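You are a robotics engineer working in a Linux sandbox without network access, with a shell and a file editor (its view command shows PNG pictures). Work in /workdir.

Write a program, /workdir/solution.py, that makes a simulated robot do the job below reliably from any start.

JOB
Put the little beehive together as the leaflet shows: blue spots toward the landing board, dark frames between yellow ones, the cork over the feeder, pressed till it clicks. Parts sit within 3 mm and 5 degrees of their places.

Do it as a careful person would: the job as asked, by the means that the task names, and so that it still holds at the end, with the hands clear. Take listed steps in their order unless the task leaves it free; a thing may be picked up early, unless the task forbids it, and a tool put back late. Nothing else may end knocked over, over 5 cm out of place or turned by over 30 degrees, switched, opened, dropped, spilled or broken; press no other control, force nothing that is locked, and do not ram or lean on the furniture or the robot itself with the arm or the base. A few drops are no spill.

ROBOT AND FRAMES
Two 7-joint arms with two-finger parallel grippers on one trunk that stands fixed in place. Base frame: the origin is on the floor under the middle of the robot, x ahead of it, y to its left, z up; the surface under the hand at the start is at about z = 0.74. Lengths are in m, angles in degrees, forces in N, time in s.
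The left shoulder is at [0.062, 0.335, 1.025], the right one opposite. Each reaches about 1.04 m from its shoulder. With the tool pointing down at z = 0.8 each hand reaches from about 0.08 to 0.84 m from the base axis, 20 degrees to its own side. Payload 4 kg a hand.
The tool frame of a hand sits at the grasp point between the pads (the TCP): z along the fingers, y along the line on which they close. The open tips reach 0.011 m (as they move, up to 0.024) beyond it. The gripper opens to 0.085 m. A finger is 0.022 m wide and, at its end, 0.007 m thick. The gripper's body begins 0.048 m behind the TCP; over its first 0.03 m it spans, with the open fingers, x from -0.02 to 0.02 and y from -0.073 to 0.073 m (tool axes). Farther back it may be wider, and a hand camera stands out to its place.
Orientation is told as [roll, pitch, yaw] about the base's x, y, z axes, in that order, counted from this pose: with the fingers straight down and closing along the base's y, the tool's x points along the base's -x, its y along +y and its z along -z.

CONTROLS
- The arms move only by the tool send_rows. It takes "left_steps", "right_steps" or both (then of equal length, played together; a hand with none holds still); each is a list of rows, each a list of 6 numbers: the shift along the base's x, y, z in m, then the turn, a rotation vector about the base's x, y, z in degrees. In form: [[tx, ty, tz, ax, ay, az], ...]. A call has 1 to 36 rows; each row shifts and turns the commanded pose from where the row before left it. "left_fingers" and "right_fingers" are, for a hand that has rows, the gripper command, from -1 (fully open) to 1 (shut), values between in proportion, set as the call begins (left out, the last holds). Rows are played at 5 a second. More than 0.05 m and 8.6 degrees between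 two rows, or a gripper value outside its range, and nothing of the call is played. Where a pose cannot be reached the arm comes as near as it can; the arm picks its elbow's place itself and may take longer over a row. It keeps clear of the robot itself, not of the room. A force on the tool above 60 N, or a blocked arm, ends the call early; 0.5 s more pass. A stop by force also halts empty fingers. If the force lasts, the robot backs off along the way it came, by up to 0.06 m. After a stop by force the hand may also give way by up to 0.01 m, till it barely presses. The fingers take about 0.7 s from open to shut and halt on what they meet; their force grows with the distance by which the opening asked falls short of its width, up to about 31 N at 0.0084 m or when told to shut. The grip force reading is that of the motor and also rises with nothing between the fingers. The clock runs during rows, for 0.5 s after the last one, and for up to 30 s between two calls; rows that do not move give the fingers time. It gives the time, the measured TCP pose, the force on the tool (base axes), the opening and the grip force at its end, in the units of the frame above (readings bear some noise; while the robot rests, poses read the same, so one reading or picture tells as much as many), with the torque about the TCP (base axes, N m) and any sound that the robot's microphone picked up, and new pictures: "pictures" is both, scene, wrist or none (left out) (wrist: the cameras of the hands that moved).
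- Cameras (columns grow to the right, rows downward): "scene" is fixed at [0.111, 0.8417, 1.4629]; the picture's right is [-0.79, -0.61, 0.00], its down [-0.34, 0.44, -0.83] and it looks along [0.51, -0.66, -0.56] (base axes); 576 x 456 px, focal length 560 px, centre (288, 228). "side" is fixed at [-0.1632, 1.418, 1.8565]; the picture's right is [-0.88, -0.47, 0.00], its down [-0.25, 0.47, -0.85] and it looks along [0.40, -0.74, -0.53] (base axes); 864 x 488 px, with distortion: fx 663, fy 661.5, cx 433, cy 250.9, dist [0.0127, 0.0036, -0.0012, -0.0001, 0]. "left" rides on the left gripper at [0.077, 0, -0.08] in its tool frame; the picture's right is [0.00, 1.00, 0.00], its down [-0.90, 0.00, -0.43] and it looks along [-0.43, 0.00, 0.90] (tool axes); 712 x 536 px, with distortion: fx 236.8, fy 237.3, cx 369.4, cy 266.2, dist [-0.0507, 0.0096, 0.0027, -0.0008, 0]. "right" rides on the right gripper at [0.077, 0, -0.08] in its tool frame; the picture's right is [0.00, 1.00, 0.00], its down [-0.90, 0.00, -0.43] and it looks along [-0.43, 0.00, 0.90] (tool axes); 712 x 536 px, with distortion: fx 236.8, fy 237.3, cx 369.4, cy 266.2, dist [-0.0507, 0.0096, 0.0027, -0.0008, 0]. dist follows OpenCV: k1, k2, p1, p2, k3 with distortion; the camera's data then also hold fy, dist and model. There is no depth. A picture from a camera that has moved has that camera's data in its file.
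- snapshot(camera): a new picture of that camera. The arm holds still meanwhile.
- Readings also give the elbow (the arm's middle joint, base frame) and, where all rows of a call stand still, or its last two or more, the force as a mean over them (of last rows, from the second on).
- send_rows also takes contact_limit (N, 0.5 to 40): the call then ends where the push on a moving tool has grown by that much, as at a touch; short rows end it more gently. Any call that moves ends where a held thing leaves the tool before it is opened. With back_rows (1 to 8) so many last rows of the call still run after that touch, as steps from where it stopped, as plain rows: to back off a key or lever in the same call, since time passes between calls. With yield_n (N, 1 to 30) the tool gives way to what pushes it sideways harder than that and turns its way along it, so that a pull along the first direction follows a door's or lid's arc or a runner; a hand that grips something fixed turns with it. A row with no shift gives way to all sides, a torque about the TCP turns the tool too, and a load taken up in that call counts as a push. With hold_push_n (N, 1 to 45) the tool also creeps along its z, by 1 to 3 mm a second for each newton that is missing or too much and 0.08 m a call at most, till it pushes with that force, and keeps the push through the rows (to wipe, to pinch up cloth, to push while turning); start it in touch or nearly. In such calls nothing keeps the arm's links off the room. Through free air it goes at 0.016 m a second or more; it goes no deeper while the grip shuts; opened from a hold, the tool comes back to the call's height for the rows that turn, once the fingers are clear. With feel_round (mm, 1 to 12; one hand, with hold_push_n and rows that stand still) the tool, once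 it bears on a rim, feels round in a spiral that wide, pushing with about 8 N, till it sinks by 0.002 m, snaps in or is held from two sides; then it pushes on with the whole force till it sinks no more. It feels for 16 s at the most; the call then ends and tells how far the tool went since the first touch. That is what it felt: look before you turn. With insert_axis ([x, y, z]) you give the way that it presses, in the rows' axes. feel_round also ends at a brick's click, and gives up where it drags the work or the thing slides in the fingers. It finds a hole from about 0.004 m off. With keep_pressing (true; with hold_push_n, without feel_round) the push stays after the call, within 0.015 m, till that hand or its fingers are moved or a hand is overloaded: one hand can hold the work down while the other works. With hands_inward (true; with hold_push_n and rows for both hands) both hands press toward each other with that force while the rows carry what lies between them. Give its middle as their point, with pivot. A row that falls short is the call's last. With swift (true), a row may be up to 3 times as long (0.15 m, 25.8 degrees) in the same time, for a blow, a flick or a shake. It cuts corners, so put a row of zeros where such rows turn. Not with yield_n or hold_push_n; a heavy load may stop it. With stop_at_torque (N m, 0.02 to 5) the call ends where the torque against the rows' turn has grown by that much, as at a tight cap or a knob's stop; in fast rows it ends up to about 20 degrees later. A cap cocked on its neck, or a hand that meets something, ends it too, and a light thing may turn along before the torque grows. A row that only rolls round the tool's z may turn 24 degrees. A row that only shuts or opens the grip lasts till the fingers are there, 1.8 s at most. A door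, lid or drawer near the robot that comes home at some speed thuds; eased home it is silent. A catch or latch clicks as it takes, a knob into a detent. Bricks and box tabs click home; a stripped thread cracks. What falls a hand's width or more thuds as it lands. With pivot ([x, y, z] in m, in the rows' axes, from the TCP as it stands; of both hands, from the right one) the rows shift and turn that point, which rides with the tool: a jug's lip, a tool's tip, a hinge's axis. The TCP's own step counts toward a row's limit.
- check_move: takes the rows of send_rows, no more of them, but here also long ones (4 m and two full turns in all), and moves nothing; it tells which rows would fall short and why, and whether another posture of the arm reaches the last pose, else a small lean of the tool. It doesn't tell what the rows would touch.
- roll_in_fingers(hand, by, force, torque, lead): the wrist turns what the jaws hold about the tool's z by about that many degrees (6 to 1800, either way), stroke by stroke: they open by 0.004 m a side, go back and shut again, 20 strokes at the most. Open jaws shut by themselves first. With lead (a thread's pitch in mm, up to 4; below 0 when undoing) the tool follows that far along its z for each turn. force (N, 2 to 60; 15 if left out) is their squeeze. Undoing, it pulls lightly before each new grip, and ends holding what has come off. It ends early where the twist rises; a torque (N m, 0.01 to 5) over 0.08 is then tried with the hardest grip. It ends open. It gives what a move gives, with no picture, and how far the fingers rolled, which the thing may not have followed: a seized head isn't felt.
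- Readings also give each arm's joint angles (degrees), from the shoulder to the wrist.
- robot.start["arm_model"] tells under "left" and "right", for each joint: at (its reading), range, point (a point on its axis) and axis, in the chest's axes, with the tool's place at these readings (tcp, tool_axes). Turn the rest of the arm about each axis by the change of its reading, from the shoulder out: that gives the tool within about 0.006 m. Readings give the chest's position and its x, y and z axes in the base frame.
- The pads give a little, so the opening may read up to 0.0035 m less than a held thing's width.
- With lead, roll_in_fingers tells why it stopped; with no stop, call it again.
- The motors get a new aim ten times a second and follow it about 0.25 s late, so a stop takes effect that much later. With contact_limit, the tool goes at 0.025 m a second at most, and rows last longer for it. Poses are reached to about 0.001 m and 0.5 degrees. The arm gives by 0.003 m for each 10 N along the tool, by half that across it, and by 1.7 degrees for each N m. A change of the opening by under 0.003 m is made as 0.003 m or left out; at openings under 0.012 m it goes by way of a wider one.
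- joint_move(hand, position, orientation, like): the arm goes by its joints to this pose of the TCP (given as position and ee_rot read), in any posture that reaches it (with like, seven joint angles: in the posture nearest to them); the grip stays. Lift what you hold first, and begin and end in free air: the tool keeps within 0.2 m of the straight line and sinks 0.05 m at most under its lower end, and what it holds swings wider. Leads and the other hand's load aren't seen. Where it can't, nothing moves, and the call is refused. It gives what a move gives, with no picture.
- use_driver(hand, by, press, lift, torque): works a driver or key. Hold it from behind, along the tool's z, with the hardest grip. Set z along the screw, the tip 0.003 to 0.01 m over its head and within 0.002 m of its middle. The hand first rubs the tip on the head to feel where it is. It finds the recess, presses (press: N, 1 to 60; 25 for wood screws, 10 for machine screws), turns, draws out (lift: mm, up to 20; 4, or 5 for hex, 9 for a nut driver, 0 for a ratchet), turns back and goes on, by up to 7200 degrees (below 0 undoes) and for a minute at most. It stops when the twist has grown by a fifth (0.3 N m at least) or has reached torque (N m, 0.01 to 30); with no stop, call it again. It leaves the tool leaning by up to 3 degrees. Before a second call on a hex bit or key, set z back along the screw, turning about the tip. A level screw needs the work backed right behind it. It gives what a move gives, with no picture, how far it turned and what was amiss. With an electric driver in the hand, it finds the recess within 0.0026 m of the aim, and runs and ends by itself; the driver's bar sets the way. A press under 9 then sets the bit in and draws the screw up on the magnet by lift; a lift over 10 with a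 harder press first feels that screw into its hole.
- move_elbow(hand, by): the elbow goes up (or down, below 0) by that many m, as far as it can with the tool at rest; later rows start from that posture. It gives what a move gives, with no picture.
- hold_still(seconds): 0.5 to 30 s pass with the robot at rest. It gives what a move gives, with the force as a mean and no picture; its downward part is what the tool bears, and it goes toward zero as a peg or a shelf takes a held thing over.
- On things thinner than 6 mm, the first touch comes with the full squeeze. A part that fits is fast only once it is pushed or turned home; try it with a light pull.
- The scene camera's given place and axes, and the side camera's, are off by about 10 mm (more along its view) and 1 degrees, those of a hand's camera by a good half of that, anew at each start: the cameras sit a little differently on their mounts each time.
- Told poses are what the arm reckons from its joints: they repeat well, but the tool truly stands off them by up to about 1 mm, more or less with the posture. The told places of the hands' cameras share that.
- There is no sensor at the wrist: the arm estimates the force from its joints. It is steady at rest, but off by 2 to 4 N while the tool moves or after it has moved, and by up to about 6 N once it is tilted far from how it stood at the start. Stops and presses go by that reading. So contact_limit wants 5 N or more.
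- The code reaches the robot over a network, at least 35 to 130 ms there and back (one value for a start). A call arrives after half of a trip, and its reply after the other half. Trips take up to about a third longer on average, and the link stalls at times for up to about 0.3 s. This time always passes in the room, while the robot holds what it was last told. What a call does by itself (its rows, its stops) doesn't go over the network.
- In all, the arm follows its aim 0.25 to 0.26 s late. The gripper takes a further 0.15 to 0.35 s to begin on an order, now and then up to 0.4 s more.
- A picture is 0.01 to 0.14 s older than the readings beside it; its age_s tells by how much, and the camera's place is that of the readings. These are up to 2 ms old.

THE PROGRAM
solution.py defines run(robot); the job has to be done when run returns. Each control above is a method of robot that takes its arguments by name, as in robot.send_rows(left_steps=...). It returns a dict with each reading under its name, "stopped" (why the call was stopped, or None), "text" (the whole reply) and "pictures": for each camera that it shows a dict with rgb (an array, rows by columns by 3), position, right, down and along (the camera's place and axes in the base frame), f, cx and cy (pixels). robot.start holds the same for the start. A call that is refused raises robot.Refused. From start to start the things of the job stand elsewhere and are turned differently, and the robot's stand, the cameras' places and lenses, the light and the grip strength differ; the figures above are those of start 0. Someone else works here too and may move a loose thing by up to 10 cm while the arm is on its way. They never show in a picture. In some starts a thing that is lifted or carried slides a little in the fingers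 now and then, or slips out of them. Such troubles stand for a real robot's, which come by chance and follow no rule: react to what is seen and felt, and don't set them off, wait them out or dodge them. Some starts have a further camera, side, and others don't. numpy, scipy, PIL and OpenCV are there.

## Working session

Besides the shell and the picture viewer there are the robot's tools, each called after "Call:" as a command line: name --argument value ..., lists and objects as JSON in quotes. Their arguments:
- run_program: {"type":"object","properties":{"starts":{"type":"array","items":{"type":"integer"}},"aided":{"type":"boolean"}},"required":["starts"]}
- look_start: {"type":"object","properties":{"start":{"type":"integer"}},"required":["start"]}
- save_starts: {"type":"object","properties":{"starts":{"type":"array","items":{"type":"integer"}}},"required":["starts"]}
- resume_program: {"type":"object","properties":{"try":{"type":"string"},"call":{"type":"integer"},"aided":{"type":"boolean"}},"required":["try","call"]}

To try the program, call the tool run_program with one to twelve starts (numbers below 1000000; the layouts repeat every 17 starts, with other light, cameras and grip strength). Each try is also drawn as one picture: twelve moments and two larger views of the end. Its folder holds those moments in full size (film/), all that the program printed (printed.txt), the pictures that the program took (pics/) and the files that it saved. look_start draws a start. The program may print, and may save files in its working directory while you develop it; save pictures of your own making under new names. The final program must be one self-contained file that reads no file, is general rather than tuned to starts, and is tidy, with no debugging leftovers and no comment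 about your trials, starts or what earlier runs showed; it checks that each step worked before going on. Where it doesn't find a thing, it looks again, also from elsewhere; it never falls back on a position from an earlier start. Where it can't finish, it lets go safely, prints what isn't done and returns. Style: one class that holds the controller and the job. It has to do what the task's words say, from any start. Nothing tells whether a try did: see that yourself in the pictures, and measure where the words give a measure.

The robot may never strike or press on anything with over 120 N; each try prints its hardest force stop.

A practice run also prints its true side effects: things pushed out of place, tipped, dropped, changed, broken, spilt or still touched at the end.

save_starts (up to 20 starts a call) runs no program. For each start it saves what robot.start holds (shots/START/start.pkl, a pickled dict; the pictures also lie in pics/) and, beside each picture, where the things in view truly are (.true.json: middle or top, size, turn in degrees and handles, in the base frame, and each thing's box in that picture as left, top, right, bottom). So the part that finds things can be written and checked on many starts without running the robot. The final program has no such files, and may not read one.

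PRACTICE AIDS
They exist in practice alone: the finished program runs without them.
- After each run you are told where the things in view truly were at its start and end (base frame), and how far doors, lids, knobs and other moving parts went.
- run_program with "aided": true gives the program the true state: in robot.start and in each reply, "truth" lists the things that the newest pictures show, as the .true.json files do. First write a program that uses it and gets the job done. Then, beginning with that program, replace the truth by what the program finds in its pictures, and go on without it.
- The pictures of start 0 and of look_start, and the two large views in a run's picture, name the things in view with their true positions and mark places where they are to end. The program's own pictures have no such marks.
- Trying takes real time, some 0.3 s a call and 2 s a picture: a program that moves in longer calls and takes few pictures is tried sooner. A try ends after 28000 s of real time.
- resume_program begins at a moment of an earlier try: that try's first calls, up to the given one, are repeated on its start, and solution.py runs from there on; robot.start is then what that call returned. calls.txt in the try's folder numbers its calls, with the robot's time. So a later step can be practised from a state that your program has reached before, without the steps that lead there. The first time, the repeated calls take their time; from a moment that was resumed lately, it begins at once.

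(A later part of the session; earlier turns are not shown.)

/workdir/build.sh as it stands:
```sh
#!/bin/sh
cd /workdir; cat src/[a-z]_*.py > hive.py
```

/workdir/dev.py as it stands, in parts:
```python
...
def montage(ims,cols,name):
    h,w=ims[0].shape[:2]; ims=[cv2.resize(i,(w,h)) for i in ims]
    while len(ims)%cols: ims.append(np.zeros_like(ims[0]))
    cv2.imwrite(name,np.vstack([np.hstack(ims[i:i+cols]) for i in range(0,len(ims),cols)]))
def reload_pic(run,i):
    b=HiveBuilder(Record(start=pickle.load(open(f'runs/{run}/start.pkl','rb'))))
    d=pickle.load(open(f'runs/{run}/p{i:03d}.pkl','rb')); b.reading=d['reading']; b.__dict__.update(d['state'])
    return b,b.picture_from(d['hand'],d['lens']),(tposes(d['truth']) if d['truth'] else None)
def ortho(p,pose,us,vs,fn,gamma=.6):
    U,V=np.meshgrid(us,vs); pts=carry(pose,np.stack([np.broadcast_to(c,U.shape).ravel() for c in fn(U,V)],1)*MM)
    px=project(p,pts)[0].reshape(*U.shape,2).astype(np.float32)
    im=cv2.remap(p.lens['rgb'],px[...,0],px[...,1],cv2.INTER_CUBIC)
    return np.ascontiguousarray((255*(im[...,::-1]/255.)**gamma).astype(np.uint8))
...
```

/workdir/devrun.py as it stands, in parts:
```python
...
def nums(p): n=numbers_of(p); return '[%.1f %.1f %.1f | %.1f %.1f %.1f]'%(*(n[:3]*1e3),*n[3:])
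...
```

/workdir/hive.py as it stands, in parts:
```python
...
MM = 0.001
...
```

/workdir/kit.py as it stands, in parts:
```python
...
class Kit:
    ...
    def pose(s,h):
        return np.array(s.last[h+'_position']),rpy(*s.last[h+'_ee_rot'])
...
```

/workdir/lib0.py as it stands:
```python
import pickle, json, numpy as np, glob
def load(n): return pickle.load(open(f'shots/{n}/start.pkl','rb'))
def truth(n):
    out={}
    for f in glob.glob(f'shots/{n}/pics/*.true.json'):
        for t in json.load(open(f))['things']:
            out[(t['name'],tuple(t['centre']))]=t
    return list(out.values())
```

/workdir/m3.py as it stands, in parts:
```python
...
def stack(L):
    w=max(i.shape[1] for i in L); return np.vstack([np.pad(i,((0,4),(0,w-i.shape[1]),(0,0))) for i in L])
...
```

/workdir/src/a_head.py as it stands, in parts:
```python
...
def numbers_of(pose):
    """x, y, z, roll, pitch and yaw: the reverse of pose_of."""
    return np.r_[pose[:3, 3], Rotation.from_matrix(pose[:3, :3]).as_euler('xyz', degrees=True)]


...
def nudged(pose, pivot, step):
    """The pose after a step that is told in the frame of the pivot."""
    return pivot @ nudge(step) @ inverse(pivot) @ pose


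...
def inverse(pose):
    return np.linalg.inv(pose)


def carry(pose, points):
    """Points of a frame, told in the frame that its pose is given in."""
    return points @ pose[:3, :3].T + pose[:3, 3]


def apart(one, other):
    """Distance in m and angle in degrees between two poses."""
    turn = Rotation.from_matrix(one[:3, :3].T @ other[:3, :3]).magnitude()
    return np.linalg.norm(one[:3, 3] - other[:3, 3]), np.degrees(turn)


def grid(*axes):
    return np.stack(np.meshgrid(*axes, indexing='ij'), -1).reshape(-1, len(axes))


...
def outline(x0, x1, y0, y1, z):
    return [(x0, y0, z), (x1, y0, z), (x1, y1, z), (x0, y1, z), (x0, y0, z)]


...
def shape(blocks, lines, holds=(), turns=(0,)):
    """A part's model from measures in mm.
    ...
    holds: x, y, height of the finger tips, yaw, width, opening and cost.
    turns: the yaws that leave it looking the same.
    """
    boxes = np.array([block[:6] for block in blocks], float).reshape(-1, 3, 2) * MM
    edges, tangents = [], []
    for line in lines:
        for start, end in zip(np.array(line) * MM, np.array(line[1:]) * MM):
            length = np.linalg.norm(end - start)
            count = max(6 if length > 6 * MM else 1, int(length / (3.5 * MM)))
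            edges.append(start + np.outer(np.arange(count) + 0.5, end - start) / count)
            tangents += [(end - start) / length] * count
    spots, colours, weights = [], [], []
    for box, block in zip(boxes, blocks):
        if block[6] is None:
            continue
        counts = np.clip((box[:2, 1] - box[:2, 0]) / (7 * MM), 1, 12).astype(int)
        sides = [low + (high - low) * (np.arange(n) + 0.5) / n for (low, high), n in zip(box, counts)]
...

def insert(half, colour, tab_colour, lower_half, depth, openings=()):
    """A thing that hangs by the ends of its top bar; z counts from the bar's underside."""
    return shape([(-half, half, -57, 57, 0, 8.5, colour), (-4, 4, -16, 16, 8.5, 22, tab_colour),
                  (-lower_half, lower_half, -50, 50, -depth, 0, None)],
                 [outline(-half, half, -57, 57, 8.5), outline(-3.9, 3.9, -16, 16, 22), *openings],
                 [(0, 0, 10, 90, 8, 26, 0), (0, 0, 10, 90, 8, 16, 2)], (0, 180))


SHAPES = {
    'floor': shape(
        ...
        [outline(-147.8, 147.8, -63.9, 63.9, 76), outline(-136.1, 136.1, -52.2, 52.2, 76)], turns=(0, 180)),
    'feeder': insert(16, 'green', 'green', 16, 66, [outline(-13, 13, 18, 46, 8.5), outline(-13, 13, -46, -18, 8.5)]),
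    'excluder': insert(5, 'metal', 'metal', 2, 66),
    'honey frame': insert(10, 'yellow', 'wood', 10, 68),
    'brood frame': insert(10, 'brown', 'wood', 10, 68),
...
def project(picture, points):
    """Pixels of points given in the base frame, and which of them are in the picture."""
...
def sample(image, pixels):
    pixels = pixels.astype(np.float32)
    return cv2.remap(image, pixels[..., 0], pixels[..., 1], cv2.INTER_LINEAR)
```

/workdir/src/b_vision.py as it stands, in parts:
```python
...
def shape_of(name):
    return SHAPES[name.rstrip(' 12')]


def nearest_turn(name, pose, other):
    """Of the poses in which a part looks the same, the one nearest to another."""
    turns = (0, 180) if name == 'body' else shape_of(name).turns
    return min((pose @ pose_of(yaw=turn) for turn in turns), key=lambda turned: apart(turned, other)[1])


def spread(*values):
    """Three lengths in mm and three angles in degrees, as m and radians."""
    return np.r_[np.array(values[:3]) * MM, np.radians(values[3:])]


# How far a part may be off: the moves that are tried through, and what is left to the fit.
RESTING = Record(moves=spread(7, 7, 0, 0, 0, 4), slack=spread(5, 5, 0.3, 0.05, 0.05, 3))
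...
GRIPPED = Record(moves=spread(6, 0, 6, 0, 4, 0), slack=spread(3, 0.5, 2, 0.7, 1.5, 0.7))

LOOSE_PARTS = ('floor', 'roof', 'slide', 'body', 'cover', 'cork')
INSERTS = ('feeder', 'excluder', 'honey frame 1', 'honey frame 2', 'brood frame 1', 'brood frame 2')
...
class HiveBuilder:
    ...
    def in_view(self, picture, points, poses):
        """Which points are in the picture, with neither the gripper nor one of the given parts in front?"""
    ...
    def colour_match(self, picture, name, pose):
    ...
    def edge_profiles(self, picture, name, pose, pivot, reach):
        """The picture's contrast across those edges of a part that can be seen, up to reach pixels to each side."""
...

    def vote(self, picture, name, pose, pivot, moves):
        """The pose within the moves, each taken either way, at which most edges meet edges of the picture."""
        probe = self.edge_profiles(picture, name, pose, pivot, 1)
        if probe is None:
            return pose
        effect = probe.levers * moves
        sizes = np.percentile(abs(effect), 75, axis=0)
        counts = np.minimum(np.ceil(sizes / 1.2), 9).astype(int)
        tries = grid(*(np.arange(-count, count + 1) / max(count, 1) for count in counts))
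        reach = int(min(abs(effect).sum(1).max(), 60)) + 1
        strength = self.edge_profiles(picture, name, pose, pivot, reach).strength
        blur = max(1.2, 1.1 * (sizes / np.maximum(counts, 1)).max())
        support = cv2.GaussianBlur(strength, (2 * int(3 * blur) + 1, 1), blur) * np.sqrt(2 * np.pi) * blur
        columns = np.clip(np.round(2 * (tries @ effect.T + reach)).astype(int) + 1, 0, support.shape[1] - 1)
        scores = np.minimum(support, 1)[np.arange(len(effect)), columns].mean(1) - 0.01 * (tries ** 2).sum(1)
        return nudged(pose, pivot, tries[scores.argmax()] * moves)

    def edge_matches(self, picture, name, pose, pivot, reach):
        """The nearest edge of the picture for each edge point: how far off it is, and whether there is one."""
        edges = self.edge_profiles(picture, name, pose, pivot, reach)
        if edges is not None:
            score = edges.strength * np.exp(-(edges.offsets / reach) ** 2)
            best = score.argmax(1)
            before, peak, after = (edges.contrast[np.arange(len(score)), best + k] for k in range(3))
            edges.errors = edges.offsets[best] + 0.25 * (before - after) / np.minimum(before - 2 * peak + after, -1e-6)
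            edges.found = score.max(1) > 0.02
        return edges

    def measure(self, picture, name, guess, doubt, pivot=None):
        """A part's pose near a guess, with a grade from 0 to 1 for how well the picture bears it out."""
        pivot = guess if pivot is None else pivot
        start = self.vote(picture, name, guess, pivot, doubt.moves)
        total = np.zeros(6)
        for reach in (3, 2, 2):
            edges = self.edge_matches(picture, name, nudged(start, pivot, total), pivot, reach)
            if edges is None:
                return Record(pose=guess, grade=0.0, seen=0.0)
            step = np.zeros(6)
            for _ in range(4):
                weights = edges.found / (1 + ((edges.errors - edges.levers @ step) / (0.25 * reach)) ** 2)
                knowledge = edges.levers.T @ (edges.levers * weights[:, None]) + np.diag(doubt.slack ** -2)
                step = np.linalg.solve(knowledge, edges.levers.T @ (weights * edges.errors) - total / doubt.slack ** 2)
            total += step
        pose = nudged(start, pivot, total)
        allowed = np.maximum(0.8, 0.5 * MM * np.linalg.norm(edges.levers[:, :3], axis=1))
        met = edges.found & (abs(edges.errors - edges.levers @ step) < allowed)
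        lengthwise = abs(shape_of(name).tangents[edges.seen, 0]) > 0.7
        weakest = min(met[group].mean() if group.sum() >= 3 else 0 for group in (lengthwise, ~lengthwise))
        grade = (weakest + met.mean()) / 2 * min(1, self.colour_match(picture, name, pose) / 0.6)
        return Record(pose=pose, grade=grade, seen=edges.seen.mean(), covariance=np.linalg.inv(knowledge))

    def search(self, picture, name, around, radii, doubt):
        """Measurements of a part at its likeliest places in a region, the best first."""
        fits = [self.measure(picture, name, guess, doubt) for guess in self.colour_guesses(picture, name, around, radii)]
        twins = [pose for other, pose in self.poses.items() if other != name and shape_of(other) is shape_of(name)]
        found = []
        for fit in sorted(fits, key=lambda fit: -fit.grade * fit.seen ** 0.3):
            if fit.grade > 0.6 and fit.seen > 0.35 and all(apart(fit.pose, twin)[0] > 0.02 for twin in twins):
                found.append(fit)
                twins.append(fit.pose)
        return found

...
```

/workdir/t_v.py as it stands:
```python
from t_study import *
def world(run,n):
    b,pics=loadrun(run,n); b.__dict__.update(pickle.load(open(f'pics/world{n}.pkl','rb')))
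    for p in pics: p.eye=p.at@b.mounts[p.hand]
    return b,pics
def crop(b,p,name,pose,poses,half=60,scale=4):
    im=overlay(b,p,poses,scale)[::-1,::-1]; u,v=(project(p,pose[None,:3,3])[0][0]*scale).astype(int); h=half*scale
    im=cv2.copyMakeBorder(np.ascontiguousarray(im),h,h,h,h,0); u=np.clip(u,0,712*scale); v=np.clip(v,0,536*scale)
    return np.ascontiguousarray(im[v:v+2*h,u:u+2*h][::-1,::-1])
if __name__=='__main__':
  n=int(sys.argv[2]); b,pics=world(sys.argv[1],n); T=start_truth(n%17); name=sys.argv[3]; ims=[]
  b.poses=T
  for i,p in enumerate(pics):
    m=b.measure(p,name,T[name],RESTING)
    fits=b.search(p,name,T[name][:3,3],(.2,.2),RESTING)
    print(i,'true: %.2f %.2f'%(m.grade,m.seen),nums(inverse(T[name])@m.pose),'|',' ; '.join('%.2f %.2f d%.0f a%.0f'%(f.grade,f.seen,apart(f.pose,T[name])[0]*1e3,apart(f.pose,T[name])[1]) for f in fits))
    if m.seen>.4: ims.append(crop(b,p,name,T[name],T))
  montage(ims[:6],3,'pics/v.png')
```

View /workdir/pics/v.png

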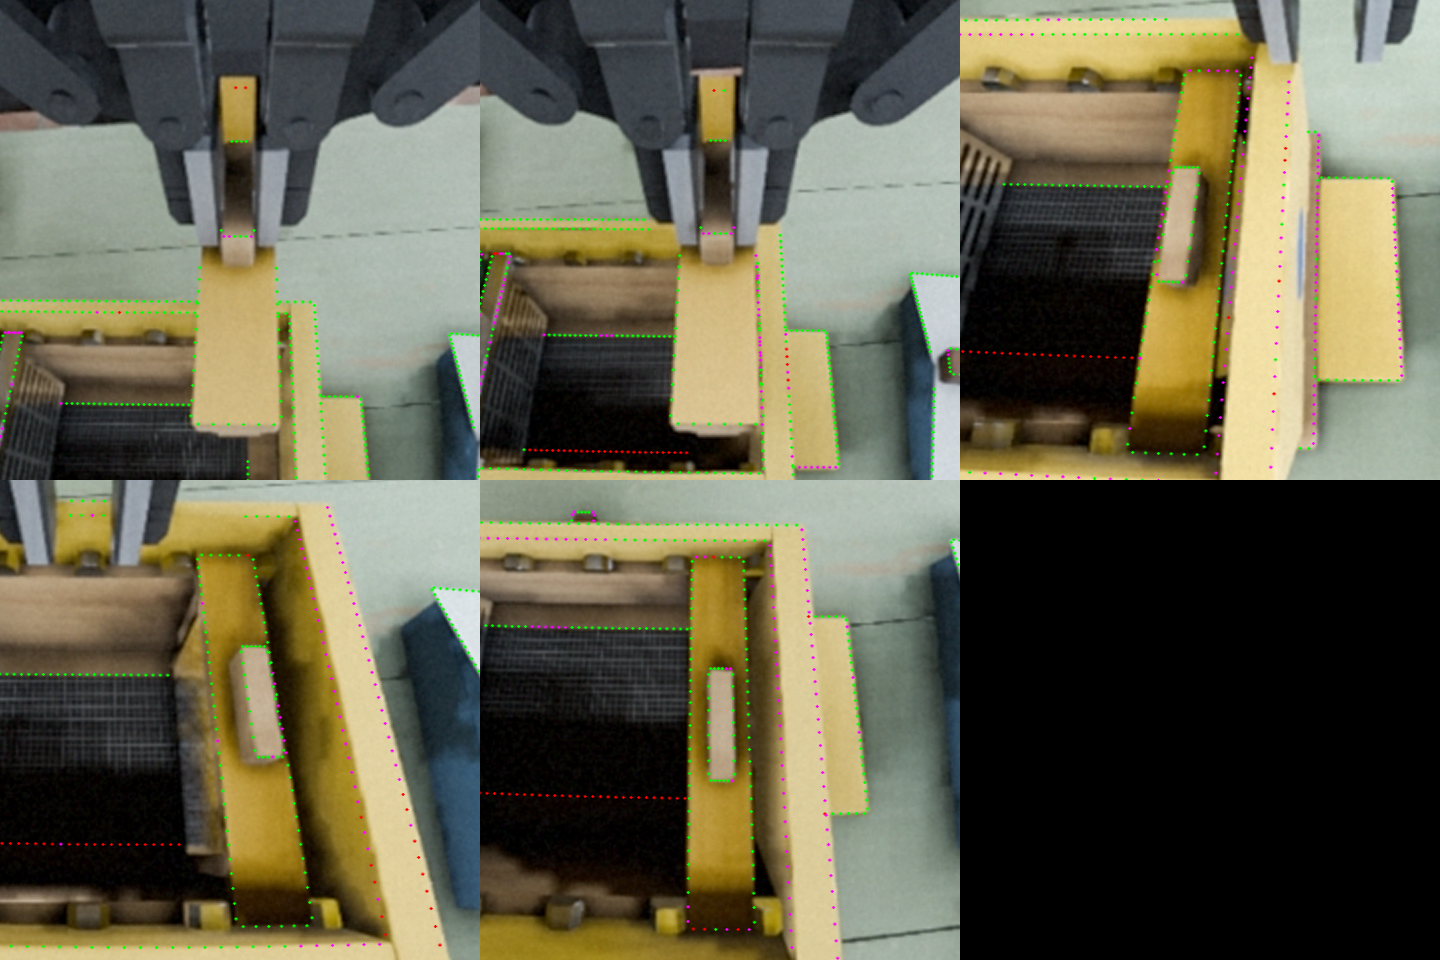

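```bash
cd /workdir; cat > t6.py <<'EOF'
from dev import *
from devrun import nums
for run,i in (('014_start22',23),('015_start22',28),('015_start22',29),('016_start22',32),('016_start22',33)):
    b,p,T=reload_pic(run,i); n=b.load.name; P=b.poses[n]
    t=nearest_turn(n,min([t for k,t in T.items() if k.rstrip(' 12')==n.rstrip(' 12')],key=lambda t:apart(t,P)[0]),P)
    eye=carry(inverse(t),p.eye[:3,3])*1e3; sg=np.sign(eye[1])
    ys=np.arange(-65,66,.1); 
    pts=np.stack([carry(t,np.c_[ys*0+x,sg*ys,ys*0+8.5]*MM) for x in (-1,0,1)])
    v=np.mean([sample(p.image,project(p,q)[0][None])[0] for q in pts],0)
    g=np.linalg.norm(v[6:]-v[:-6],axis=1); yy=ys[3:-3]
    from scipy.signal import find_peaks
    pk=find_peaks(g,height=4,distance=8)[0]
    print(n,'eye',eye.round(1))
    for k in pk:
        f=lambda z: abs(eye[1])+(yy[k]-abs(eye[1]))*(eye[2]-z)/(eye[2]-8.5)
        print('    str %.0f  y@8.5 %.1f  @22 %.1f  @0 %.1f  @-66 %.1f'%(g[k],yy[k],f(22),f(0),f(-66)))
EOF
python t6.py
```

```text
feeder eye [  2.4 -77.7 117. ]
    str 17  y@8.5 -58.9  @22 -41.9  @0 -69.6  @-66 -152.7
    str 32  y@8.5 -57.8  @22 -40.9  @0 -68.4  @-66 -150.8
    str 15  y@8.5 -56.7  @22 -40.0  @0 -67.2  @-66 -149.0
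    str 5  y@8.5 -53.0  @22 -36.7  @0 -63.2  @-66 -142.7
    str 5  y@8.5 -51.9  @22 -35.8  @0 -62.1  @-66 -140.9
    str 4  y@8.5 -51.1  @22 -35.1  @0 -61.2  @-66 -139.5
    str 8  y@8.5 -48.2  @22 -32.5  @0 -58.1  @-66 -134.6
    str 8  y@8.5 -47.4  @22 -31.8  @0 -57.2  @-66 -133.3
    str 4  y@8.5 -40.2  @22 -25.5  @0 -49.4  @-66 -121.2
    str 7  y@8.5 -39.3  @22 -24.7  @0 -48.5  @-66 -119.6
    str 7  y@8.5 -38.3  @22 -23.9  @0 -47.4  @-66 -118.0
    str 5  y@8.5 -36.3  @22 -22.1  @0 -45.2  @-66 -114.6
    str 5  y@8.5 -35.2  @22 -21.2  @0 -44.0  @-66 -112.7
    str 4  y@8.5 -34.4  @22 -20.5  @0 -43.2  @-66 -111.4
    str 14  y@8.5 -30.0  @22 -16.6  @0 -38.4  @-66 -104.0
    str 5  y@8.5 -24.2  @22 -11.5  @0 -32.2  @-66 -94.2
    str 5  y@8.5 -4.9  @22 5.4  @0 -11.4  @-66 -61.6
    str 7  y@8.5 -2.3  @22 7.7  @0 -8.6  @-66 -57.2
    str 8  y@8.5 -1.5  @22 8.4  @0 -7.7  @-66 -55.9
    str 12  y@8.5 0.6  @22 10.2  @0 -5.4  @-66 -52.3
    str 14  y@8.5 3.2  @22 12.5  @0 -2.6  @-66 -48.0
    str 19  y@8.5 4.6  @22 13.7  @0 -1.1  @-66 -45.6
    str 11  y@8.5 6.5  @22 15.4  @0 0.9  @-66 -42.4
    str 5  y@8.5 9.7  @22 18.2  @0 4.4  @-66 -37.0
    str 26  y@8.5 14.6  @22 22.5  @0 9.7  @-66 -28.7
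    str 34  y@8.5 18.3  @22 25.7  @0 13.6  @-66 -22.5
    str 75  y@8.5 45.2  @22 49.2  @0 42.7  @-66 22.9
    str 4  y@8.5 55.0  @22 57.8  @0 53.2  @-66 39.4
    str 13  y@8.5 56.4  @22 59.1  @0 54.7  @-66 41.8
    str 5  y@8.5 58.5  @22 60.9  @0 57.0  @-66 45.3
    str 87  y@8.5 60.0  @22 62.2  @0 58.6  @-66 47.8
    str 9  y@8.5 61.1  @22 63.2  @0 59.8  @-66 49.7
    str 7  y@8.5 62.5  @22 64.4  @0 61.3  @-66 52.1
    str 17  y@8.5 63.3  @22 65.1  @0 62.2  @-66 53.4
    str 8  y@8.5 65.4  @22 66.9  @0 64.4  @-66 56.9
excluder eye [  1.2 -78.7 117.5]
    str 8  y@8.5 -58.1  @22 -41.2  @0 -68.8  @-66 -151.6
    str 30  y@8.5 -56.8  @22 -40.0  @0 -67.4  @-66 -149.4
    str 34  y@8.5 -56.0  @22 -39.3  @0 -66.5  @-66 -148.1
    str 11  y@8.5 -55.0  @22 -38.4  @0 -65.4  @-66 -146.4
    str 9  y@8.5 -29.1  @22 -15.7  @0 -37.5  @-66 -102.8
    str 16  y@8.5 -28.2  @22 -15.0  @0 -36.5  @-66 -101.3
    str 9  y@8.5 -27.3  @22 -14.2  @0 -35.6  @-66 -99.7
    str 4  y@8.5 -25.8  @22 -12.9  @0 -33.9  @-66 -97.2
    str 5  y@8.5 -25.0  @22 -12.2  @0 -33.1  @-66 -95.9
    str 74  y@8.5 5.5  @22 14.6  @0 -0.2  @-66 -44.5
    str 21  y@8.5 7.5  @22 16.3  @0 1.9  @-66 -41.2
    str 5  y@8.5 10.0  @22 18.5  @0 4.6  @-66 -37.0
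    str 4  y@8.5 11.3  @22 19.6  @0 6.0  @-66 -34.8
    str 4  y@8.5 13.2  @22 21.3  @0 8.1  @-66 -31.6
    str 39  y@8.5 15.6  @22 23.4  @0 10.7  @-66 -27.5
    str 4  y@8.5 17.5  @22 25.1  @0 12.7  @-66 -24.3
    str 5  y@8.5 19.2  @22 26.6  @0 14.6  @-66 -21.5
    str 7  y@8.5 21.6  @22 28.7  @0 17.1  @-66 -17.4
    str 66  y@8.5 56.1  @22 58.9  @0 54.3  @-66 40.6
    str 88  y@8.5 57.2  @22 59.9  @0 55.5  @-66 42.5
    str 7  y@8.5 60.8  @22 63.0  @0 59.4  @-66 48.5
    str 33  y@8.5 62.0  @22 64.1  @0 60.7  @-66 50.6
excluder eye [  0.9 -78.6 119.8]
    str 8  y@8.5 -62.1  @22 -45.0  @0 -72.8  @-66 -156.2
    str 5  y@8.5 -60.8  @22 -43.9  @0 -71.4  @-66 -154.0
    str 5  y@8.5 -58.0  @22 -41.4  @0 -68.4  @-66 -149.4
    str 23  y@8.5 -57.1  @22 -40.7  @0 -67.5  @-66 -147.9
    str 39  y@8.5 -56.0  @22 -39.7  @0 -66.3  @-66 -146.0
    str 29  y@8.5 -54.9  @22 -38.7  @0 -65.1  @-66 -144.2
    str 8  y@8.5 -54.1  @22 -38.0  @0 -64.2  @-66 -142.9
    str 5  y@8.5 -33.1  @22 -19.6  @0 -41.6  @-66 -107.8
    str 18  y@8.5 -28.1  @22 -15.2  @0 -36.2  @-66 -99.5
    str 16  y@8.5 -27.2  @22 -14.4  @0 -35.3  @-66 -98.0
    str 6  y@8.5 -26.4  @22 -13.7  @0 -34.4  @-66 -96.6
    str 6  y@8.5 2.6  @22 11.8  @0 -3.2  @-66 -48.2
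    str 90  y@8.5 5.8  @22 14.6  @0 0.2  @-66 -42.9
    str 37  y@8.5 7.7  @22 16.3  @0 2.3  @-66 -39.7
    str 13  y@8.5 12.8  @22 20.8  @0 7.8  @-66 -31.2
    str 14  y@8.5 14.7  @22 22.4  @0 9.8  @-66 -28.0
    str 5  y@8.5 19.6  @22 26.7  @0 15.1  @-66 -19.9
    str 5  y@8.5 22.0  @22 28.9  @0 17.7  @-66 -15.8
    str 5  y@8.5 27.7  @22 33.9  @0 23.8  @-66 -6.3
    str 5  y@8.5 37.1  @22 42.1  @0 33.9  @-66 9.4
    str 64  y@8.5 55.9  @22 58.6  @0 54.2  @-66 40.7
    str 77  y@8.5 57.0  @22 59.6  @0 55.4  @-66 42.6
    str 59  y@8.5 61.9  @22 63.9  @0 60.6  @-66 50.8
    str 18  y@8.5 63.2  @22 65.1  @0 62.0  @-66 52.9
honey frame 1 eye [  1.2 -79.  117.3]
    str 6  y@8.5 -60.5  @22 -43.2  @0 -71.4  @-66 -156.0
    str 26  y@8.5 -59.4  @22 -42.2  @0 -70.2  @-66 -154.2
    str 47  y@8.5 -58.4  @22 -41.4  @0 -69.1  @-66 -152.5
    str 30  y@8.5 -57.5  @22 -40.6  @0 -68.2  @-66 -151.0
    str 8  y@8.5 -56.3  @22 -39.5  @0 -66.9  @-66 -148.9
    str 4  y@8.5 -33.7  @22 -19.7  @0 -42.5  @-66 -110.9
    str 13  y@8.5 -30.2  @22 -16.7  @0 -38.7  @-66 -105.0
    str 33  y@8.5 -29.4  @22 -16.0  @0 -37.9  @-66 -103.6
    str 6  y@8.5 -26.8  @22 -13.7  @0 -35.1  @-66 -99.2
    str 5  y@8.5 -24.5  @22 -11.7  @0 -32.6  @-66 -95.4
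    str 6  y@8.5 -23.7  @22 -11.0  @0 -31.7  @-66 -94.0
    str 9  y@8.5 -22.0  @22 -9.5  @0 -29.9  @-66 -91.1
    str 5  y@8.5 -15.1  @22 -3.4  @0 -22.4  @-66 -79.5
    str 5  y@8.5 -7.0  @22 3.7  @0 -13.7  @-66 -65.9
    str 7  y@8.5 -3.4  @22 6.8  @0 -9.8  @-66 -59.8
    str 6  y@8.5 -2.1  @22 8.0  @0 -8.4  @-66 -57.6
    str 7  y@8.5 -0.8  @22 9.1  @0 -7.0  @-66 -55.4
    str 16  y@8.5 1.5  @22 11.1  @0 -4.6  @-66 -51.5
    str 16  y@8.5 2.4  @22 11.9  @0 -3.6  @-66 -50.0
    str 13  y@8.5 3.6  @22 13.0  @0 -2.3  @-66 -48.0
    str 19  y@8.5 6.0  @22 15.1  @0 0.3  @-66 -44.0
    str 8  y@8.5 10.5  @22 19.0  @0 5.2  @-66 -36.4
    str 16  y@8.5 14.9  @22 22.8  @0 9.9  @-66 -29.0
    str 14  y@8.5 17.9  @22 25.5  @0 13.1  @-66 -23.9
    str 6  y@8.5 19.9  @22 27.2  @0 15.3  @-66 -20.5
    str 6  y@8.5 21.4  @22 28.5  @0 16.9  @-66 -18.0
    str 4  y@8.5 31.1  @22 37.0  @0 27.4  @-66 -1.7
    str 21  y@8.5 56.9  @22 59.6  @0 55.2  @-66 41.8
    str 101  y@8.5 59.5  @22 61.9  @0 58.0  @-66 46.2
honey frame 1 eye [  1.4 -78.6 117. ]
    str 9  y@8.5 -62.6  @22 -45.0  @0 -73.7  @-66 -159.5
    str 44  y@8.5 -61.5  @22 -44.1  @0 -72.5  @-66 -157.7
    str 50  y@8.5 -60.5  @22 -43.2  @0 -71.4  @-66 -156.0
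    str 14  y@8.5 -59.4  @22 -42.2  @0 -70.2  @-66 -154.1
    str 8  y@8.5 -58.5  @22 -41.4  @0 -69.2  @-66 -152.6
    str 10  y@8.5 -57.3  @22 -40.4  @0 -67.9  @-66 -150.6
    str 10  y@8.5 -56.5  @22 -39.7  @0 -67.1  @-66 -149.2
    str 7  y@8.5 -55.4  @22 -38.7  @0 -65.9  @-66 -147.4
    str 5  y@8.5 -32.8  @22 -18.9  @0 -41.5  @-66 -109.3
    str 5  y@8.5 -30.3  @22 -16.8  @0 -38.8  @-66 -105.1
    str 32  y@8.5 -28.6  @22 -15.3  @0 -37.0  @-66 -102.2
    str 6  y@8.5 -26.9  @22 -13.8  @0 -35.2  @-66 -99.3
    str 6  y@8.5 -25.5  @22 -12.5  @0 -33.7  @-66 -97.0
    str 9  y@8.5 -23.9  @22 -11.1  @0 -31.9  @-66 -94.3
    str 7  y@8.5 -21.3  @22 -8.9  @0 -29.1  @-66 -89.9
    str 7  y@8.5 -3.4  @22 6.8  @0 -9.8  @-66 -59.7
    str 5  y@8.5 -1.8  @22 8.2  @0 -8.1  @-66 -57.0
    str 16  y@8.5 1.8  @22 11.4  @0 -4.2  @-66 -50.9
    str 16  y@8.5 3.0  @22 12.4  @0 -2.9  @-66 -48.9
    str 13  y@8.5 4.8  @22 14.0  @0 -1.0  @-66 -45.9
    str 15  y@8.5 5.7  @22 14.8  @0 -0.0  @-66 -44.4
    str 14  y@8.5 7.7  @22 16.5  @0 2.1  @-66 -41.0
    str 10  y@8.5 11.0  @22 19.4  @0 5.7  @-66 -35.4
    str 14  y@8.5 14.6  @22 22.6  @0 9.6  @-66 -29.3
    str 18  y@8.5 15.8  @22 23.6  @0 10.9  @-66 -27.3
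    str 16  y@8.5 18.2  @22 25.7  @0 13.5  @-66 -23.3
    str 7  y@8.5 21.2  @22 28.3  @0 16.7  @-66 -18.2
    str 4  y@8.5 49.2  @22 52.9  @0 46.9  @-66 29.0
    str 27  y@8.5 57.0  @22 59.7  @0 55.3  @-66 42.2
    str 112  y@8.5 59.6  @22 62.0  @0 58.1  @-66 46.5
    str 5  y@8.5 63.6  @22 65.5  @0 62.4  @-66 53.3
```

```bash
cd /workdir; cat > t6.py <<'EOF'
from t_v import *
ims=[]
for run,n in (('011',22),('010',8),('011',20),('011',17)):
  b,pics=world(run,n)
  for name in ('honey frame 1','honey frame 2','brood frame 1','brood frame 2'):
    P=b.poses[name]
    for p in pics:
        e=carry(inverse(P),p.eye[:3,3]); sg=np.sign(e[0])
        pts=carry(P,grid([sg*.0101],np.linspace(-.045,.045,5),np.linspace(-.06,-.01,4)))
        v=b.in_view(p,pts,b.poses).mean(); ang=abs(e[0])/np.linalg.norm(e)
        ims.append((v*ang/np.linalg.norm(e),name,ortho(p,P,np.arange(-65,65,1/4),np.arange(25,-80,-1/4),lambda u,v:(sg*9,u,v))))
ims.sort(key=lambda x:-x[0]); print([(round(a,2),n) for a,n,_ in ims[:6]])
montage([i[2] for i in ims[:6]],3,'pics/v.png')
EOF
python t6.py
```

```text
[(np.float64(1.61), 'honey frame 1'), (np.float64(1.48), 'honey frame 2'), (np.float64(1.32), 'honey frame 1'), (np.float64(1.29), 'honey frame 1'), (np.float64(1.24), 'brood frame 2'), (np.float64(1.21), 'honey frame 2')]
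```

View /workdir/pics/v.png

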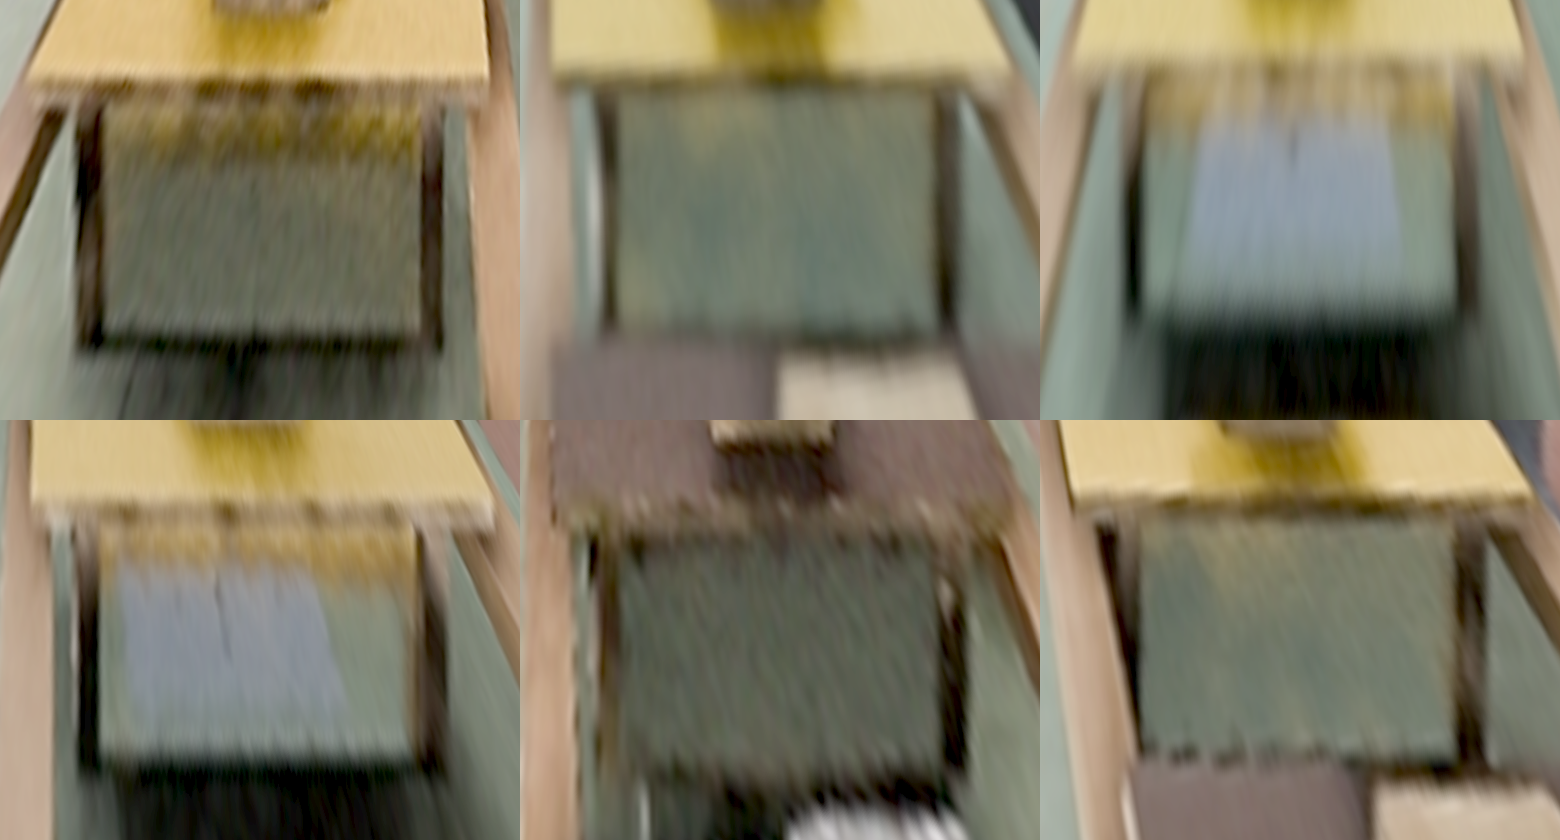

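```bash
cd /workdir; python - <<'EOF'
s=open('src/a_head.py').read()
a=s.index("def insert(");b=s.index("SHAPES = {")
s=s[:a]+'''def insert(half, colour, tab_colour, lower, openings=()):
    """A thing that hangs by the ends of its top bar; z counts from the bar's underside."""
    thick, wide, depth = lower
    ends = [[(-x, side * y, z), (x, side * y, z)]
            for x, y, z in ((2, 57, 8.5), (2, 15.7, 22), (thick - 0.5, wide, -depth)) for side in (-1, 1)]
    return shape([(-half, half, -57, 57, 0, 8.5, colour), (-4, 4, -16, 16, 8.5, 22, tab_colour),
                  (-thick, thick, -wide, wide, -depth, 0, None)],
                 [outline(-half, half, -57, 57, 8.5), outline(-3.9, 3.9, -15.7, 15.7, 22), *ends, *openings],
                 [(0, 0, 10, 90, 8, 26, 0), (0, 0, 10, 90, 8, 16, 2)], (0, 180))


'''+s[b:]
s=s.replace("count = max(6 if length > 6 * MM else 1, int(length / (3.5 * MM)))","count = max(1, 20 // len(line), int(length / (3.5 * MM)))")
s=s.replace("insert(16, 'green', 'green', 16, 66, [outline(-13, 13, 18, 46, 8.5), outline(-13, 13, -46, -18, 8.5)])","insert(16, 'green', 'green', (14, 48, 66), [outline(-13, 13, y, y + 27.6, 8.5) for y in (18, -45.6)])")
s=s.replace("insert(5, 'metal', 'metal', 2, 66)","insert(5, 'metal', 'metal', (2, 50.5, 66))").replace("'wood', 10, 68)","'wood', (9, 46, 68))")
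open('src/a_head.py','w').write(s)
s=open('src/b_vision.py').read()
s=s.replace("""        grade = (weakest + met.mean()) / 2 * min(1, self.colour_match(picture, name, pose) / 0.6)
        return Record(pose=pose, grade=grade, seen=edges.seen.mean(), covariance=np.linalg.inv(knowledge))""","""        return Record(pose=pose, grade=(weakest + met.mean()) / 2, seen=edges.seen.mean(), covariance=inverse(knowledge))""")
s=s.replace("""        twins = [pose for other""","""        for fit in fits:
            fit.grade *= min(1, self.colour_match(picture, name, fit.pose) / 0.6)
        twins = [pose for other""")
open('src/b_vision.py','w').write(s)
EOF
./build.sh; cat > t7.py <<'EOF'
from dev import *
from devrun import nums
rng=np.random.default_rng(0)
import sys
cases=[(a.split(':')[0],int(a.split(':')[1])) for a in sys.argv[1:]]
for run,i in cases:
    b,p,T=reload_pic(run,i); n=b.load.name; P=b.poses[n]
    t=nearest_turn(n,min([t for k,t in T.items() if k.rstrip(' 12')==n.rstrip(' 12')],key=lambda t:apart(t,P)[0]),P)
    f=b.measure(p,n,t,GRIPPED,p.at); es=[]
    for k in range(12):
        g=nudged(t,p.at,rng.uniform(-1,1,6)*spread(4,0,4,0,3,0))
        h=b.measure(p,n,g,GRIPPED,p.at); es.append(numbers_of(inverse(p.at)@h.pose@inverse(t)@p.at)*[1e3,1e3,1e3,1,1,1])
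    es=np.array(es)[:,[0,2,4]]
    print(i,n,'g %.2f s %.2f'%(f.grade,f.seen),nums(inverse(t)@f.pose),'perturbed x,z,pitch mean',es.mean(0).round(1),'max',abs(es).max(0).round(1))
EOF
python t7.py 014_start22:{13,14,18,19,23} 015_start22:{28,29} 016_start22:{32,33}
```

```text
13 slide g 0.78 s 0.73 [0.3 1.1 3.2 | 0.3 0.3 -0.2] perturbed x,z,pitch mean [-1.   2.7  0.3] max [1.1 2.8 0.4]
14 slide g 0.94 s 0.73 [1.0 0.1 1.7 | 0.1 0.2 -0.3] perturbed x,z,pitch mean [-0.1  1.5  0.1] max [0.1 1.5 0.1]
18 body g 0.95 s 0.54 [-0.3 0.6 0.4 | 0.4 -0.0 0.0] perturbed x,z,pitch mean [-0.3  0.8 -0. ] max [0.3 0.8 0. ]
19 body g 0.97 s 0.54 [0.7 1.5 0.6 | 0.6 -0.0 0.3] perturbed x,z,pitch mean [ 0.3  1.3 -0.1] max [0.3 1.3 0.1]
23 feeder g 0.65 s 0.58 [-0.0 -1.4 1.6 | -4.2 -0.0 -0.1] perturbed x,z,pitch mean [ 1.7 -0.4  0.9] max [4.9 4.5 4.2]
28 excluder g 0.92 s 0.49 [-0.0 -0.1 -0.7 | 0.2 0.0 -0.5] perturbed x,z,pitch mean [ 0.2 -0.7  0.1] max [1.3 0.8 0.8]
29 excluder g 0.95 s 0.58 [-0.2 0.1 -0.9 | -0.1 0.1 -0.2] perturbed x,z,pitch mean [ 0.5 -1.   0.3] max [2.2 3.3 2.8]
32 honey frame 1 g 0.63 s 0.58 [0.0 -4.9 4.7 | -4.6 0.0 0.1] perturbed x,z,pitch mean [-2.4  3.1  0.4] max [4.7 7.6 7.1]
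33 honey frame 1 g 0.76 s 0.49 [-0.4 0.0 -0.5 | -0.2 0.2 0.0] perturbed x,z,pitch mean [-1.2  0.4 -0.5] max [4.3 3.1 4.7]
```

```bash
cd /workdir; python - <<'EOF'
import pickle
for run,i,nm in (('014_start22',23,'hive feeder'),('014_start22',24,'hive feeder'),('015_start22',28,'queen excluder'),('015_start22',29,'queen excluder'),('016_start22',31,'honey frame'),('016_start22',32,'honey frame'),('016_start22',33,'honey frame'),('016_start22',34,'honey frame'),('014_start22',13,'floor slide'),('014_start22',18,'hive body')):
    d=pickle.load(open(f'runs/{run}/p{i:03d}.pkl','rb'))
    t=max([t for t in d['truth'] if t['name']==nm],key=lambda t:t['centre'][1])
    h=d['hand']; print(i,{k:v for k,v in t.items() if k not in('name','boxes','box','cameras')},d['reading'][h+'_position'],d['reading'][h+'_ee_rot'])
EOF
```

```text
23 {'centre': [0.529, 0.037, 0.928], 'size': [0.032, 0.114, 0.088], 'yaw': -95.0, 'tilt': 0, 'foot_top_z': [0.884, 0.973]} [0.5289, 0.0376, 0.9833] [0.0, -0.1, 175.2]
24 {'centre': [0.571, -0.007, 0.931], 'size': [0.032, 0.114, 0.088], 'yaw': -95.0, 'tilt': 4, 'foot_top_z': [0.883, 0.979]} [0.5755, -0.0069, 0.9859] [0.0, -4.0, 175.2]
28 {'centre': [0.53, 0.021, 0.928], 'size': [0.01, 0.114, 0.088], 'yaw': -95.0, 'tilt': 0, 'foot_top_z': [0.884, 0.972]} [0.531, 0.0207, 0.9837] [-0.1, 0.0, 175.0]
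29 {'centre': [0.575, 0.021, 0.925], 'size': [0.01, 0.114, 0.088], 'yaw': -95.0, 'tilt': 0, 'foot_top_z': [0.881, 0.969]} [0.5758, 0.0205, 0.983] [-0.1, 0.0, 175.0]
31 {'centre': [0.37, -0.117, 0.793], 'size': [0.02, 0.114, 0.09], 'yaw': -90.0, 'tilt': 0, 'foot_top_z': [0.748, 0.838]} [0.3705, -0.1176, 0.8846] [0.1, 0.1, 179.7]
32 {'centre': [0.54, 0.14, 0.929], 'size': [0.02, 0.114, 0.09], 'yaw': -95.0, 'tilt': 0, 'foot_top_z': [0.884, 0.975]} [0.5409, 0.1395, 0.9857] [0.0, -0.2, 175.1]
33 {'centre': [0.585, 0.14, 0.929], 'size': [0.02, 0.114, 0.09], 'yaw': -95.0, 'tilt': 0, 'foot_top_z': [0.884, 0.974]} [0.5859, 0.1398, 0.9852] [-0.2, 0.0, 175.2]
34 {'centre': [0.586, 0.141, 0.818], 'size': [0.02, 0.114, 0.09], 'yaw': -95.0, 'tilt': 0, 'foot_top_z': [0.773, 0.863]} [0.542, 0.1855, 0.9081] [-0.1, 0.1, 175.2]
13 {'centre': [0.599, -0.056, 0.833], 'size': [0.164, 0.16, 0.024], 'yaw': -94.0, 'tilt': 0, 'foot_top_z': [0.82, 0.846]} [0.5313, -0.0519, 0.849] [-0.2, 0.2, 175.7]
18 {'centre': [0.399, 0.065, 0.877], 'size': [0.21, 0.128, 0.103], 'yaw': -95.0, 'tilt': 1, 'foot_top_z': [0.825, 0.93]} [0.4596, 0.0606, 0.9364] [-0.1, 0.0, -94.9]
```

```bash
cd /workdir; cat > t8.py <<'EOF'
from dev import *
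from devrun import nums
import sys
from collections import defaultdict
cases=[(a.split(':')[0],int(a.split(':')[1])) for a in sys.argv[1:]]
NOV=Record(moves=np.zeros(6),slack=GRIPPED.slack)
for run,i in cases:
    b,p,T=reload_pic(run,i); n=b.load.name; P=b.poses[n]; M=shape_of(n)
    t=nearest_turn(n,min([t for k,t in T.items() if k.rstrip(' 12')==n.rstrip(' 12')],key=lambda t:apart(t,P)[0]),P)
    f=b.measure(p,n,t,NOV,p.at); sg=np.sign(carry(inverse(t),p.eye[:3,3])[1])
    print(i,n,'g %.2f'%f.grade,nums(inverse(t)@f.pose))
    e=b.edge_matches(p,n,f.pose,f.pose,4); acc=defaultdict(list)
    for pt,tg,lv,er,fo in zip(M.edges[e.seen],M.tangents[e.seen],e.levers,e.errors,e.found):
        ax=1 if abs(tg[0])>.7 else 0; s=sg if ax else 1
        acc['xy'[ax],round(s*pt[ax]*1e3,1),round(pt[2]*1e3)].append(er*np.sign(lv[ax])*s if fo else np.nan)
    print('   ',' '.join('%s%g@%d:%d/%.1f'%(*k,len(v),np.nanmedian(v)) for k,v in sorted(acc.items())))
EOF
python t8.py 014_start22:23 015_start22:{28,29} 016_start22:{32,33} 2>/dev/null
```

```text
23 feeder g 0.80 [0.5 0.5 -0.1 | -0.2 -0.2 0.1]
    x-16@8:15/0.2 x-13@8:7/0.6 x-3.9@22:1/0.2 x3.9@22:1/0.4 x13@8:7/-0.5 x16@8:15/-0.1 y-45.6@8:1/-2.1 y-15.7@22:12/-0.8 y15.7@22:14/-2.8 y18@8:7/1.2 y45.6@8:7/0.1 y48@-66:10/0.1 y57@8:19/-0.1
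28 excluder g 0.92 [-0.0 -0.0 -0.7 | 0.2 0.0 -0.5]
    x-5@8:12/-0.6 x-3.9@22:1/0.8 x3.9@22:1/-0.2 x5@8:12/0.4 y-15.7@22:13/-0.0 y15.7@22:14/0.1 y50.5@-66:10/0.0 y57@8:14/0.0
29 excluder g 0.93 [-0.3 0.1 -0.9 | -0.1 0.1 -0.2]
    x-5@8:13/-0.1 x-3.9@22:1/-0.8 x3.9@22:1/-0.9 x5@8:13/0.0 y-57@8:13/-0.0 y-15.7@22:12/-0.2 y15.7@22:14/0.3 y50.5@-66:10/0.1 y57@8:14/-0.2
32 honey frame 1 g 0.77 [-0.6 0.2 0.1 | -0.0 0.3 -0.1]
    x-10@8:12/-0.1 x-3.9@22:1/-0.2 x3.9@22:1/-0.4 x10@8:12/0.2 y-15.7@22:12/0.2 y15.7@22:14/-1.3 y46@-68:10/-0.1 y57@8:15/0.1
33 honey frame 1 g 0.76 [-0.4 0.0 -0.5 | -0.2 0.2 0.0]
    x-10@8:12/-0.1 x-3.9@22:1/0.1 x3.9@22:1/-0.2 x10@8:12/0.1 y-15.7@22:12/0.1 y15.7@22:14/-1.2 y46@-68:10/-0.0 y57@8:15/-0.0
```

```bash
cd /workdir; python - <<'EOF'
s=open('src/b_vision.py').read()
a=s.index("# How far a part may be off");b=s.index("LOOSE_PARTS =")
s=s[:a]+'''# How far a part may be off: the moves that are tried through, how many of them are followed up,
# and what is left to the fit.
RESTING = Record(moves=spread(7, 7, 0, 0, 0, 4), starts=3, slack=spread(5, 5, 0.3, 0.05, 0.05, 3))
SOUGHT = Record(moves=spread(13, 13, 0, 0, 0, 5), starts=1, slack=RESTING.slack)
UNSURE = Record(moves=spread(14, 14, 8, 0, 0, 5), starts=1, slack=spread(8, 8, 6, 1.5, 1.5, 4))
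SEATED = Record(moves=spread(6, 6, 5, 0, 0, 3), starts=4, slack=spread(5, 5, 4, 1.5, 1.5, 3))
GRIPPED = Record(moves=spread(6, 0, 6, 0, 4, 0), starts=12, slack=spread(3, 0.5, 2, 0.7, 1.5, 0.7))

'''+s[b:]
a=s.index("    def vote(");b=s.index("    def edge_matches(")
s=s[:a]+'''    def vote(self, picture, name, pose, pivot, doubt):
        """The steps, within a doubt, after which most edges of a part meet edges of the picture."""
        probe = self.edge_profiles(picture, name, pose, pivot, 1)
        if probe is None:
            return []
        effect = probe.levers * doubt.moves
        sizes = np.percentile(abs(effect), 75, axis=0)
        counts = np.minimum(np.ceil(sizes / 1.2), 9).astype(int)
        tries = grid(*(np.arange(-count, count + 1) / max(count, 1) for count in counts))
        reach = int(min(abs(effect).sum(1).max(), 60)) + 1
        strength = self.edge_profiles(picture, name, pose, pivot, reach).strength
        blur = max(1.2, 1.1 * (sizes / np.maximum(counts, 1)).max())
        support = cv2.GaussianBlur(strength, (2 * int(3 * blur) + 1, 1), blur) * np.sqrt(2 * np.pi) * blur
        thinned = np.arange(0, len(effect), 1 + len(effect) // 200)
        shifts = (tries @ effect[thinned].T).astype(np.float32)
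        columns = np.clip((2 * (shifts + reach) + 1.5).astype(int), 0, support.shape[1] - 1)
        scores = np.minimum(support, 1)[thinned, columns].mean(1) - 0.01 * (tries ** 2).sum(1)
        steps = []
        for _ in range(doubt.starts):
            steps.append(tries[scores.argmax()] * doubt.moves)
            scores[((shifts - shifts[scores.argmax()]) ** 2).mean(1) < blur ** 2] = -1
        return steps

'''+s[b:]
a=s.index("    def measure(");b=s.index("    def search(")
s=s[:a]+'''    def refine(self, picture, name, start, pivot, slack):
        """Fit a part's edges to the nearest ones of a picture, and grade from 0 to 1 how well they meet."""
        total = np.zeros(6)
        for reach in (3, 2, 2):
            edges = self.edge_matches(picture, name, nudged(start, pivot, total), pivot, reach)
            if edges is None:
                return Record(pose=start, grade=0.0, seen=0.0)
            step = np.zeros(6)
            for _ in range(4):
                weights = edges.found / (1 + ((edges.errors - edges.levers @ step) / (0.25 * reach)) ** 2)
                knowledge = edges.levers.T @ (edges.levers * weights[:, None]) + np.diag(slack ** -2)
                step = np.linalg.solve(knowledge, edges.levers.T @ (weights * edges.errors) - total / slack ** 2)
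            total += step
        allowed = np.maximum(0.8, 0.5 * MM * np.linalg.norm(edges.levers[:, :3], axis=1))
        met = edges.found & (abs(edges.errors - edges.levers @ step) < allowed)
        lengthwise = abs(shape_of(name).tangents[edges.seen, 0]) > 0.7
        weakest = min(met[group].mean() if group.sum() >= 3 else 0 for group in (lengthwise, ~lengthwise))
        return Record(pose=nudged(start, pivot, total), grade=(weakest + met.mean()) / 2, seen=edges.seen.mean(),
                      covariance=inverse(knowledge))

    def measure(self, picture, name, guess, doubt, pivot=None):
        """The best fit of a part near a guess. The doubt is told in the frame of the pivot, or else of the part."""
        pivot = guess if pivot is None else pivot
        steps = [np.zeros(6)] + self.vote(picture, name, guess, pivot, doubt)
        fits = [self.refine(picture, name, nudged(guess, pivot, step), pivot, doubt.slack) for step in steps]
        return max(fits, key=lambda fit: fit.grade - np.dot(apart(fit.pose, guess), (0.01 / MM, 0.015)) / 2)

'''+s[b:]
open('src/b_vision.py','w').write(s)
EOF
./build.sh; time python t7.py 014_start22:{13,14,18,19,23} 015_start22:{28,29} 016_start22:{32,33}
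```

```text
13 slide g 0.90 s 0.73 [1.1 0.5 2.0 | 0.1 0.3 -0.3] perturbed x,z,pitch mean [-0.4  1.8  0.1] max [0.5 1.8 0.2]
14 slide g 0.94 s 0.73 [1.0 0.1 1.7 | 0.1 0.2 -0.3] perturbed x,z,pitch mean [-0.   1.5  0.1] max [0.1 1.6 0.2]
18 body g 0.95 s 0.54 [-0.3 0.6 0.4 | 0.4 -0.0 0.0] perturbed x,z,pitch mean [-0.3  0.7 -0. ] max [0.4 0.8 0.1]
19 body g 0.97 s 0.54 [0.7 1.5 0.6 | 0.6 -0.1 0.3] perturbed x,z,pitch mean [ 0.3  1.2 -0.1] max [0.3 1.3 0.1]
23 feeder g 0.80 s 0.52 [0.5 0.5 -0.1 | -0.2 -0.2 0.1] perturbed x,z,pitch mean [ 0.3  0.1 -0.4] max [0.5 0.4 2.4]
28 excluder g 0.95 s 0.49 [-0.0 -0.0 -0.8 | 0.2 0.0 -0.5] perturbed x,z,pitch mean [-0.1 -0.7 -0.2] max [0.2 0.8 0.2]
29 excluder g 0.95 s 0.58 [-0.2 0.1 -0.9 | -0.1 0.1 -0.2] perturbed x,z,pitch mean [ 0.2 -0.9  0.1] max [0.2 1.  0.1]
32 honey frame 1 g 0.92 s 0.54 [-0.6 0.1 0.5 | -0.0 0.3 -0.2] perturbed x,z,pitch mean [-2.3  1.4 -3. ] max [4.7 3.8 6. ]
33 honey frame 1 g 0.97 s 0.42 [-0.3 0.7 -1.0 | 1.7 0.2 -0.1] perturbed x,z,pitch mean [-0.5  0.4 -1.5] max [1.4 6.7 2.6]
real	0m19.345s
user	0m30.929s
sys	0m0.275s
```

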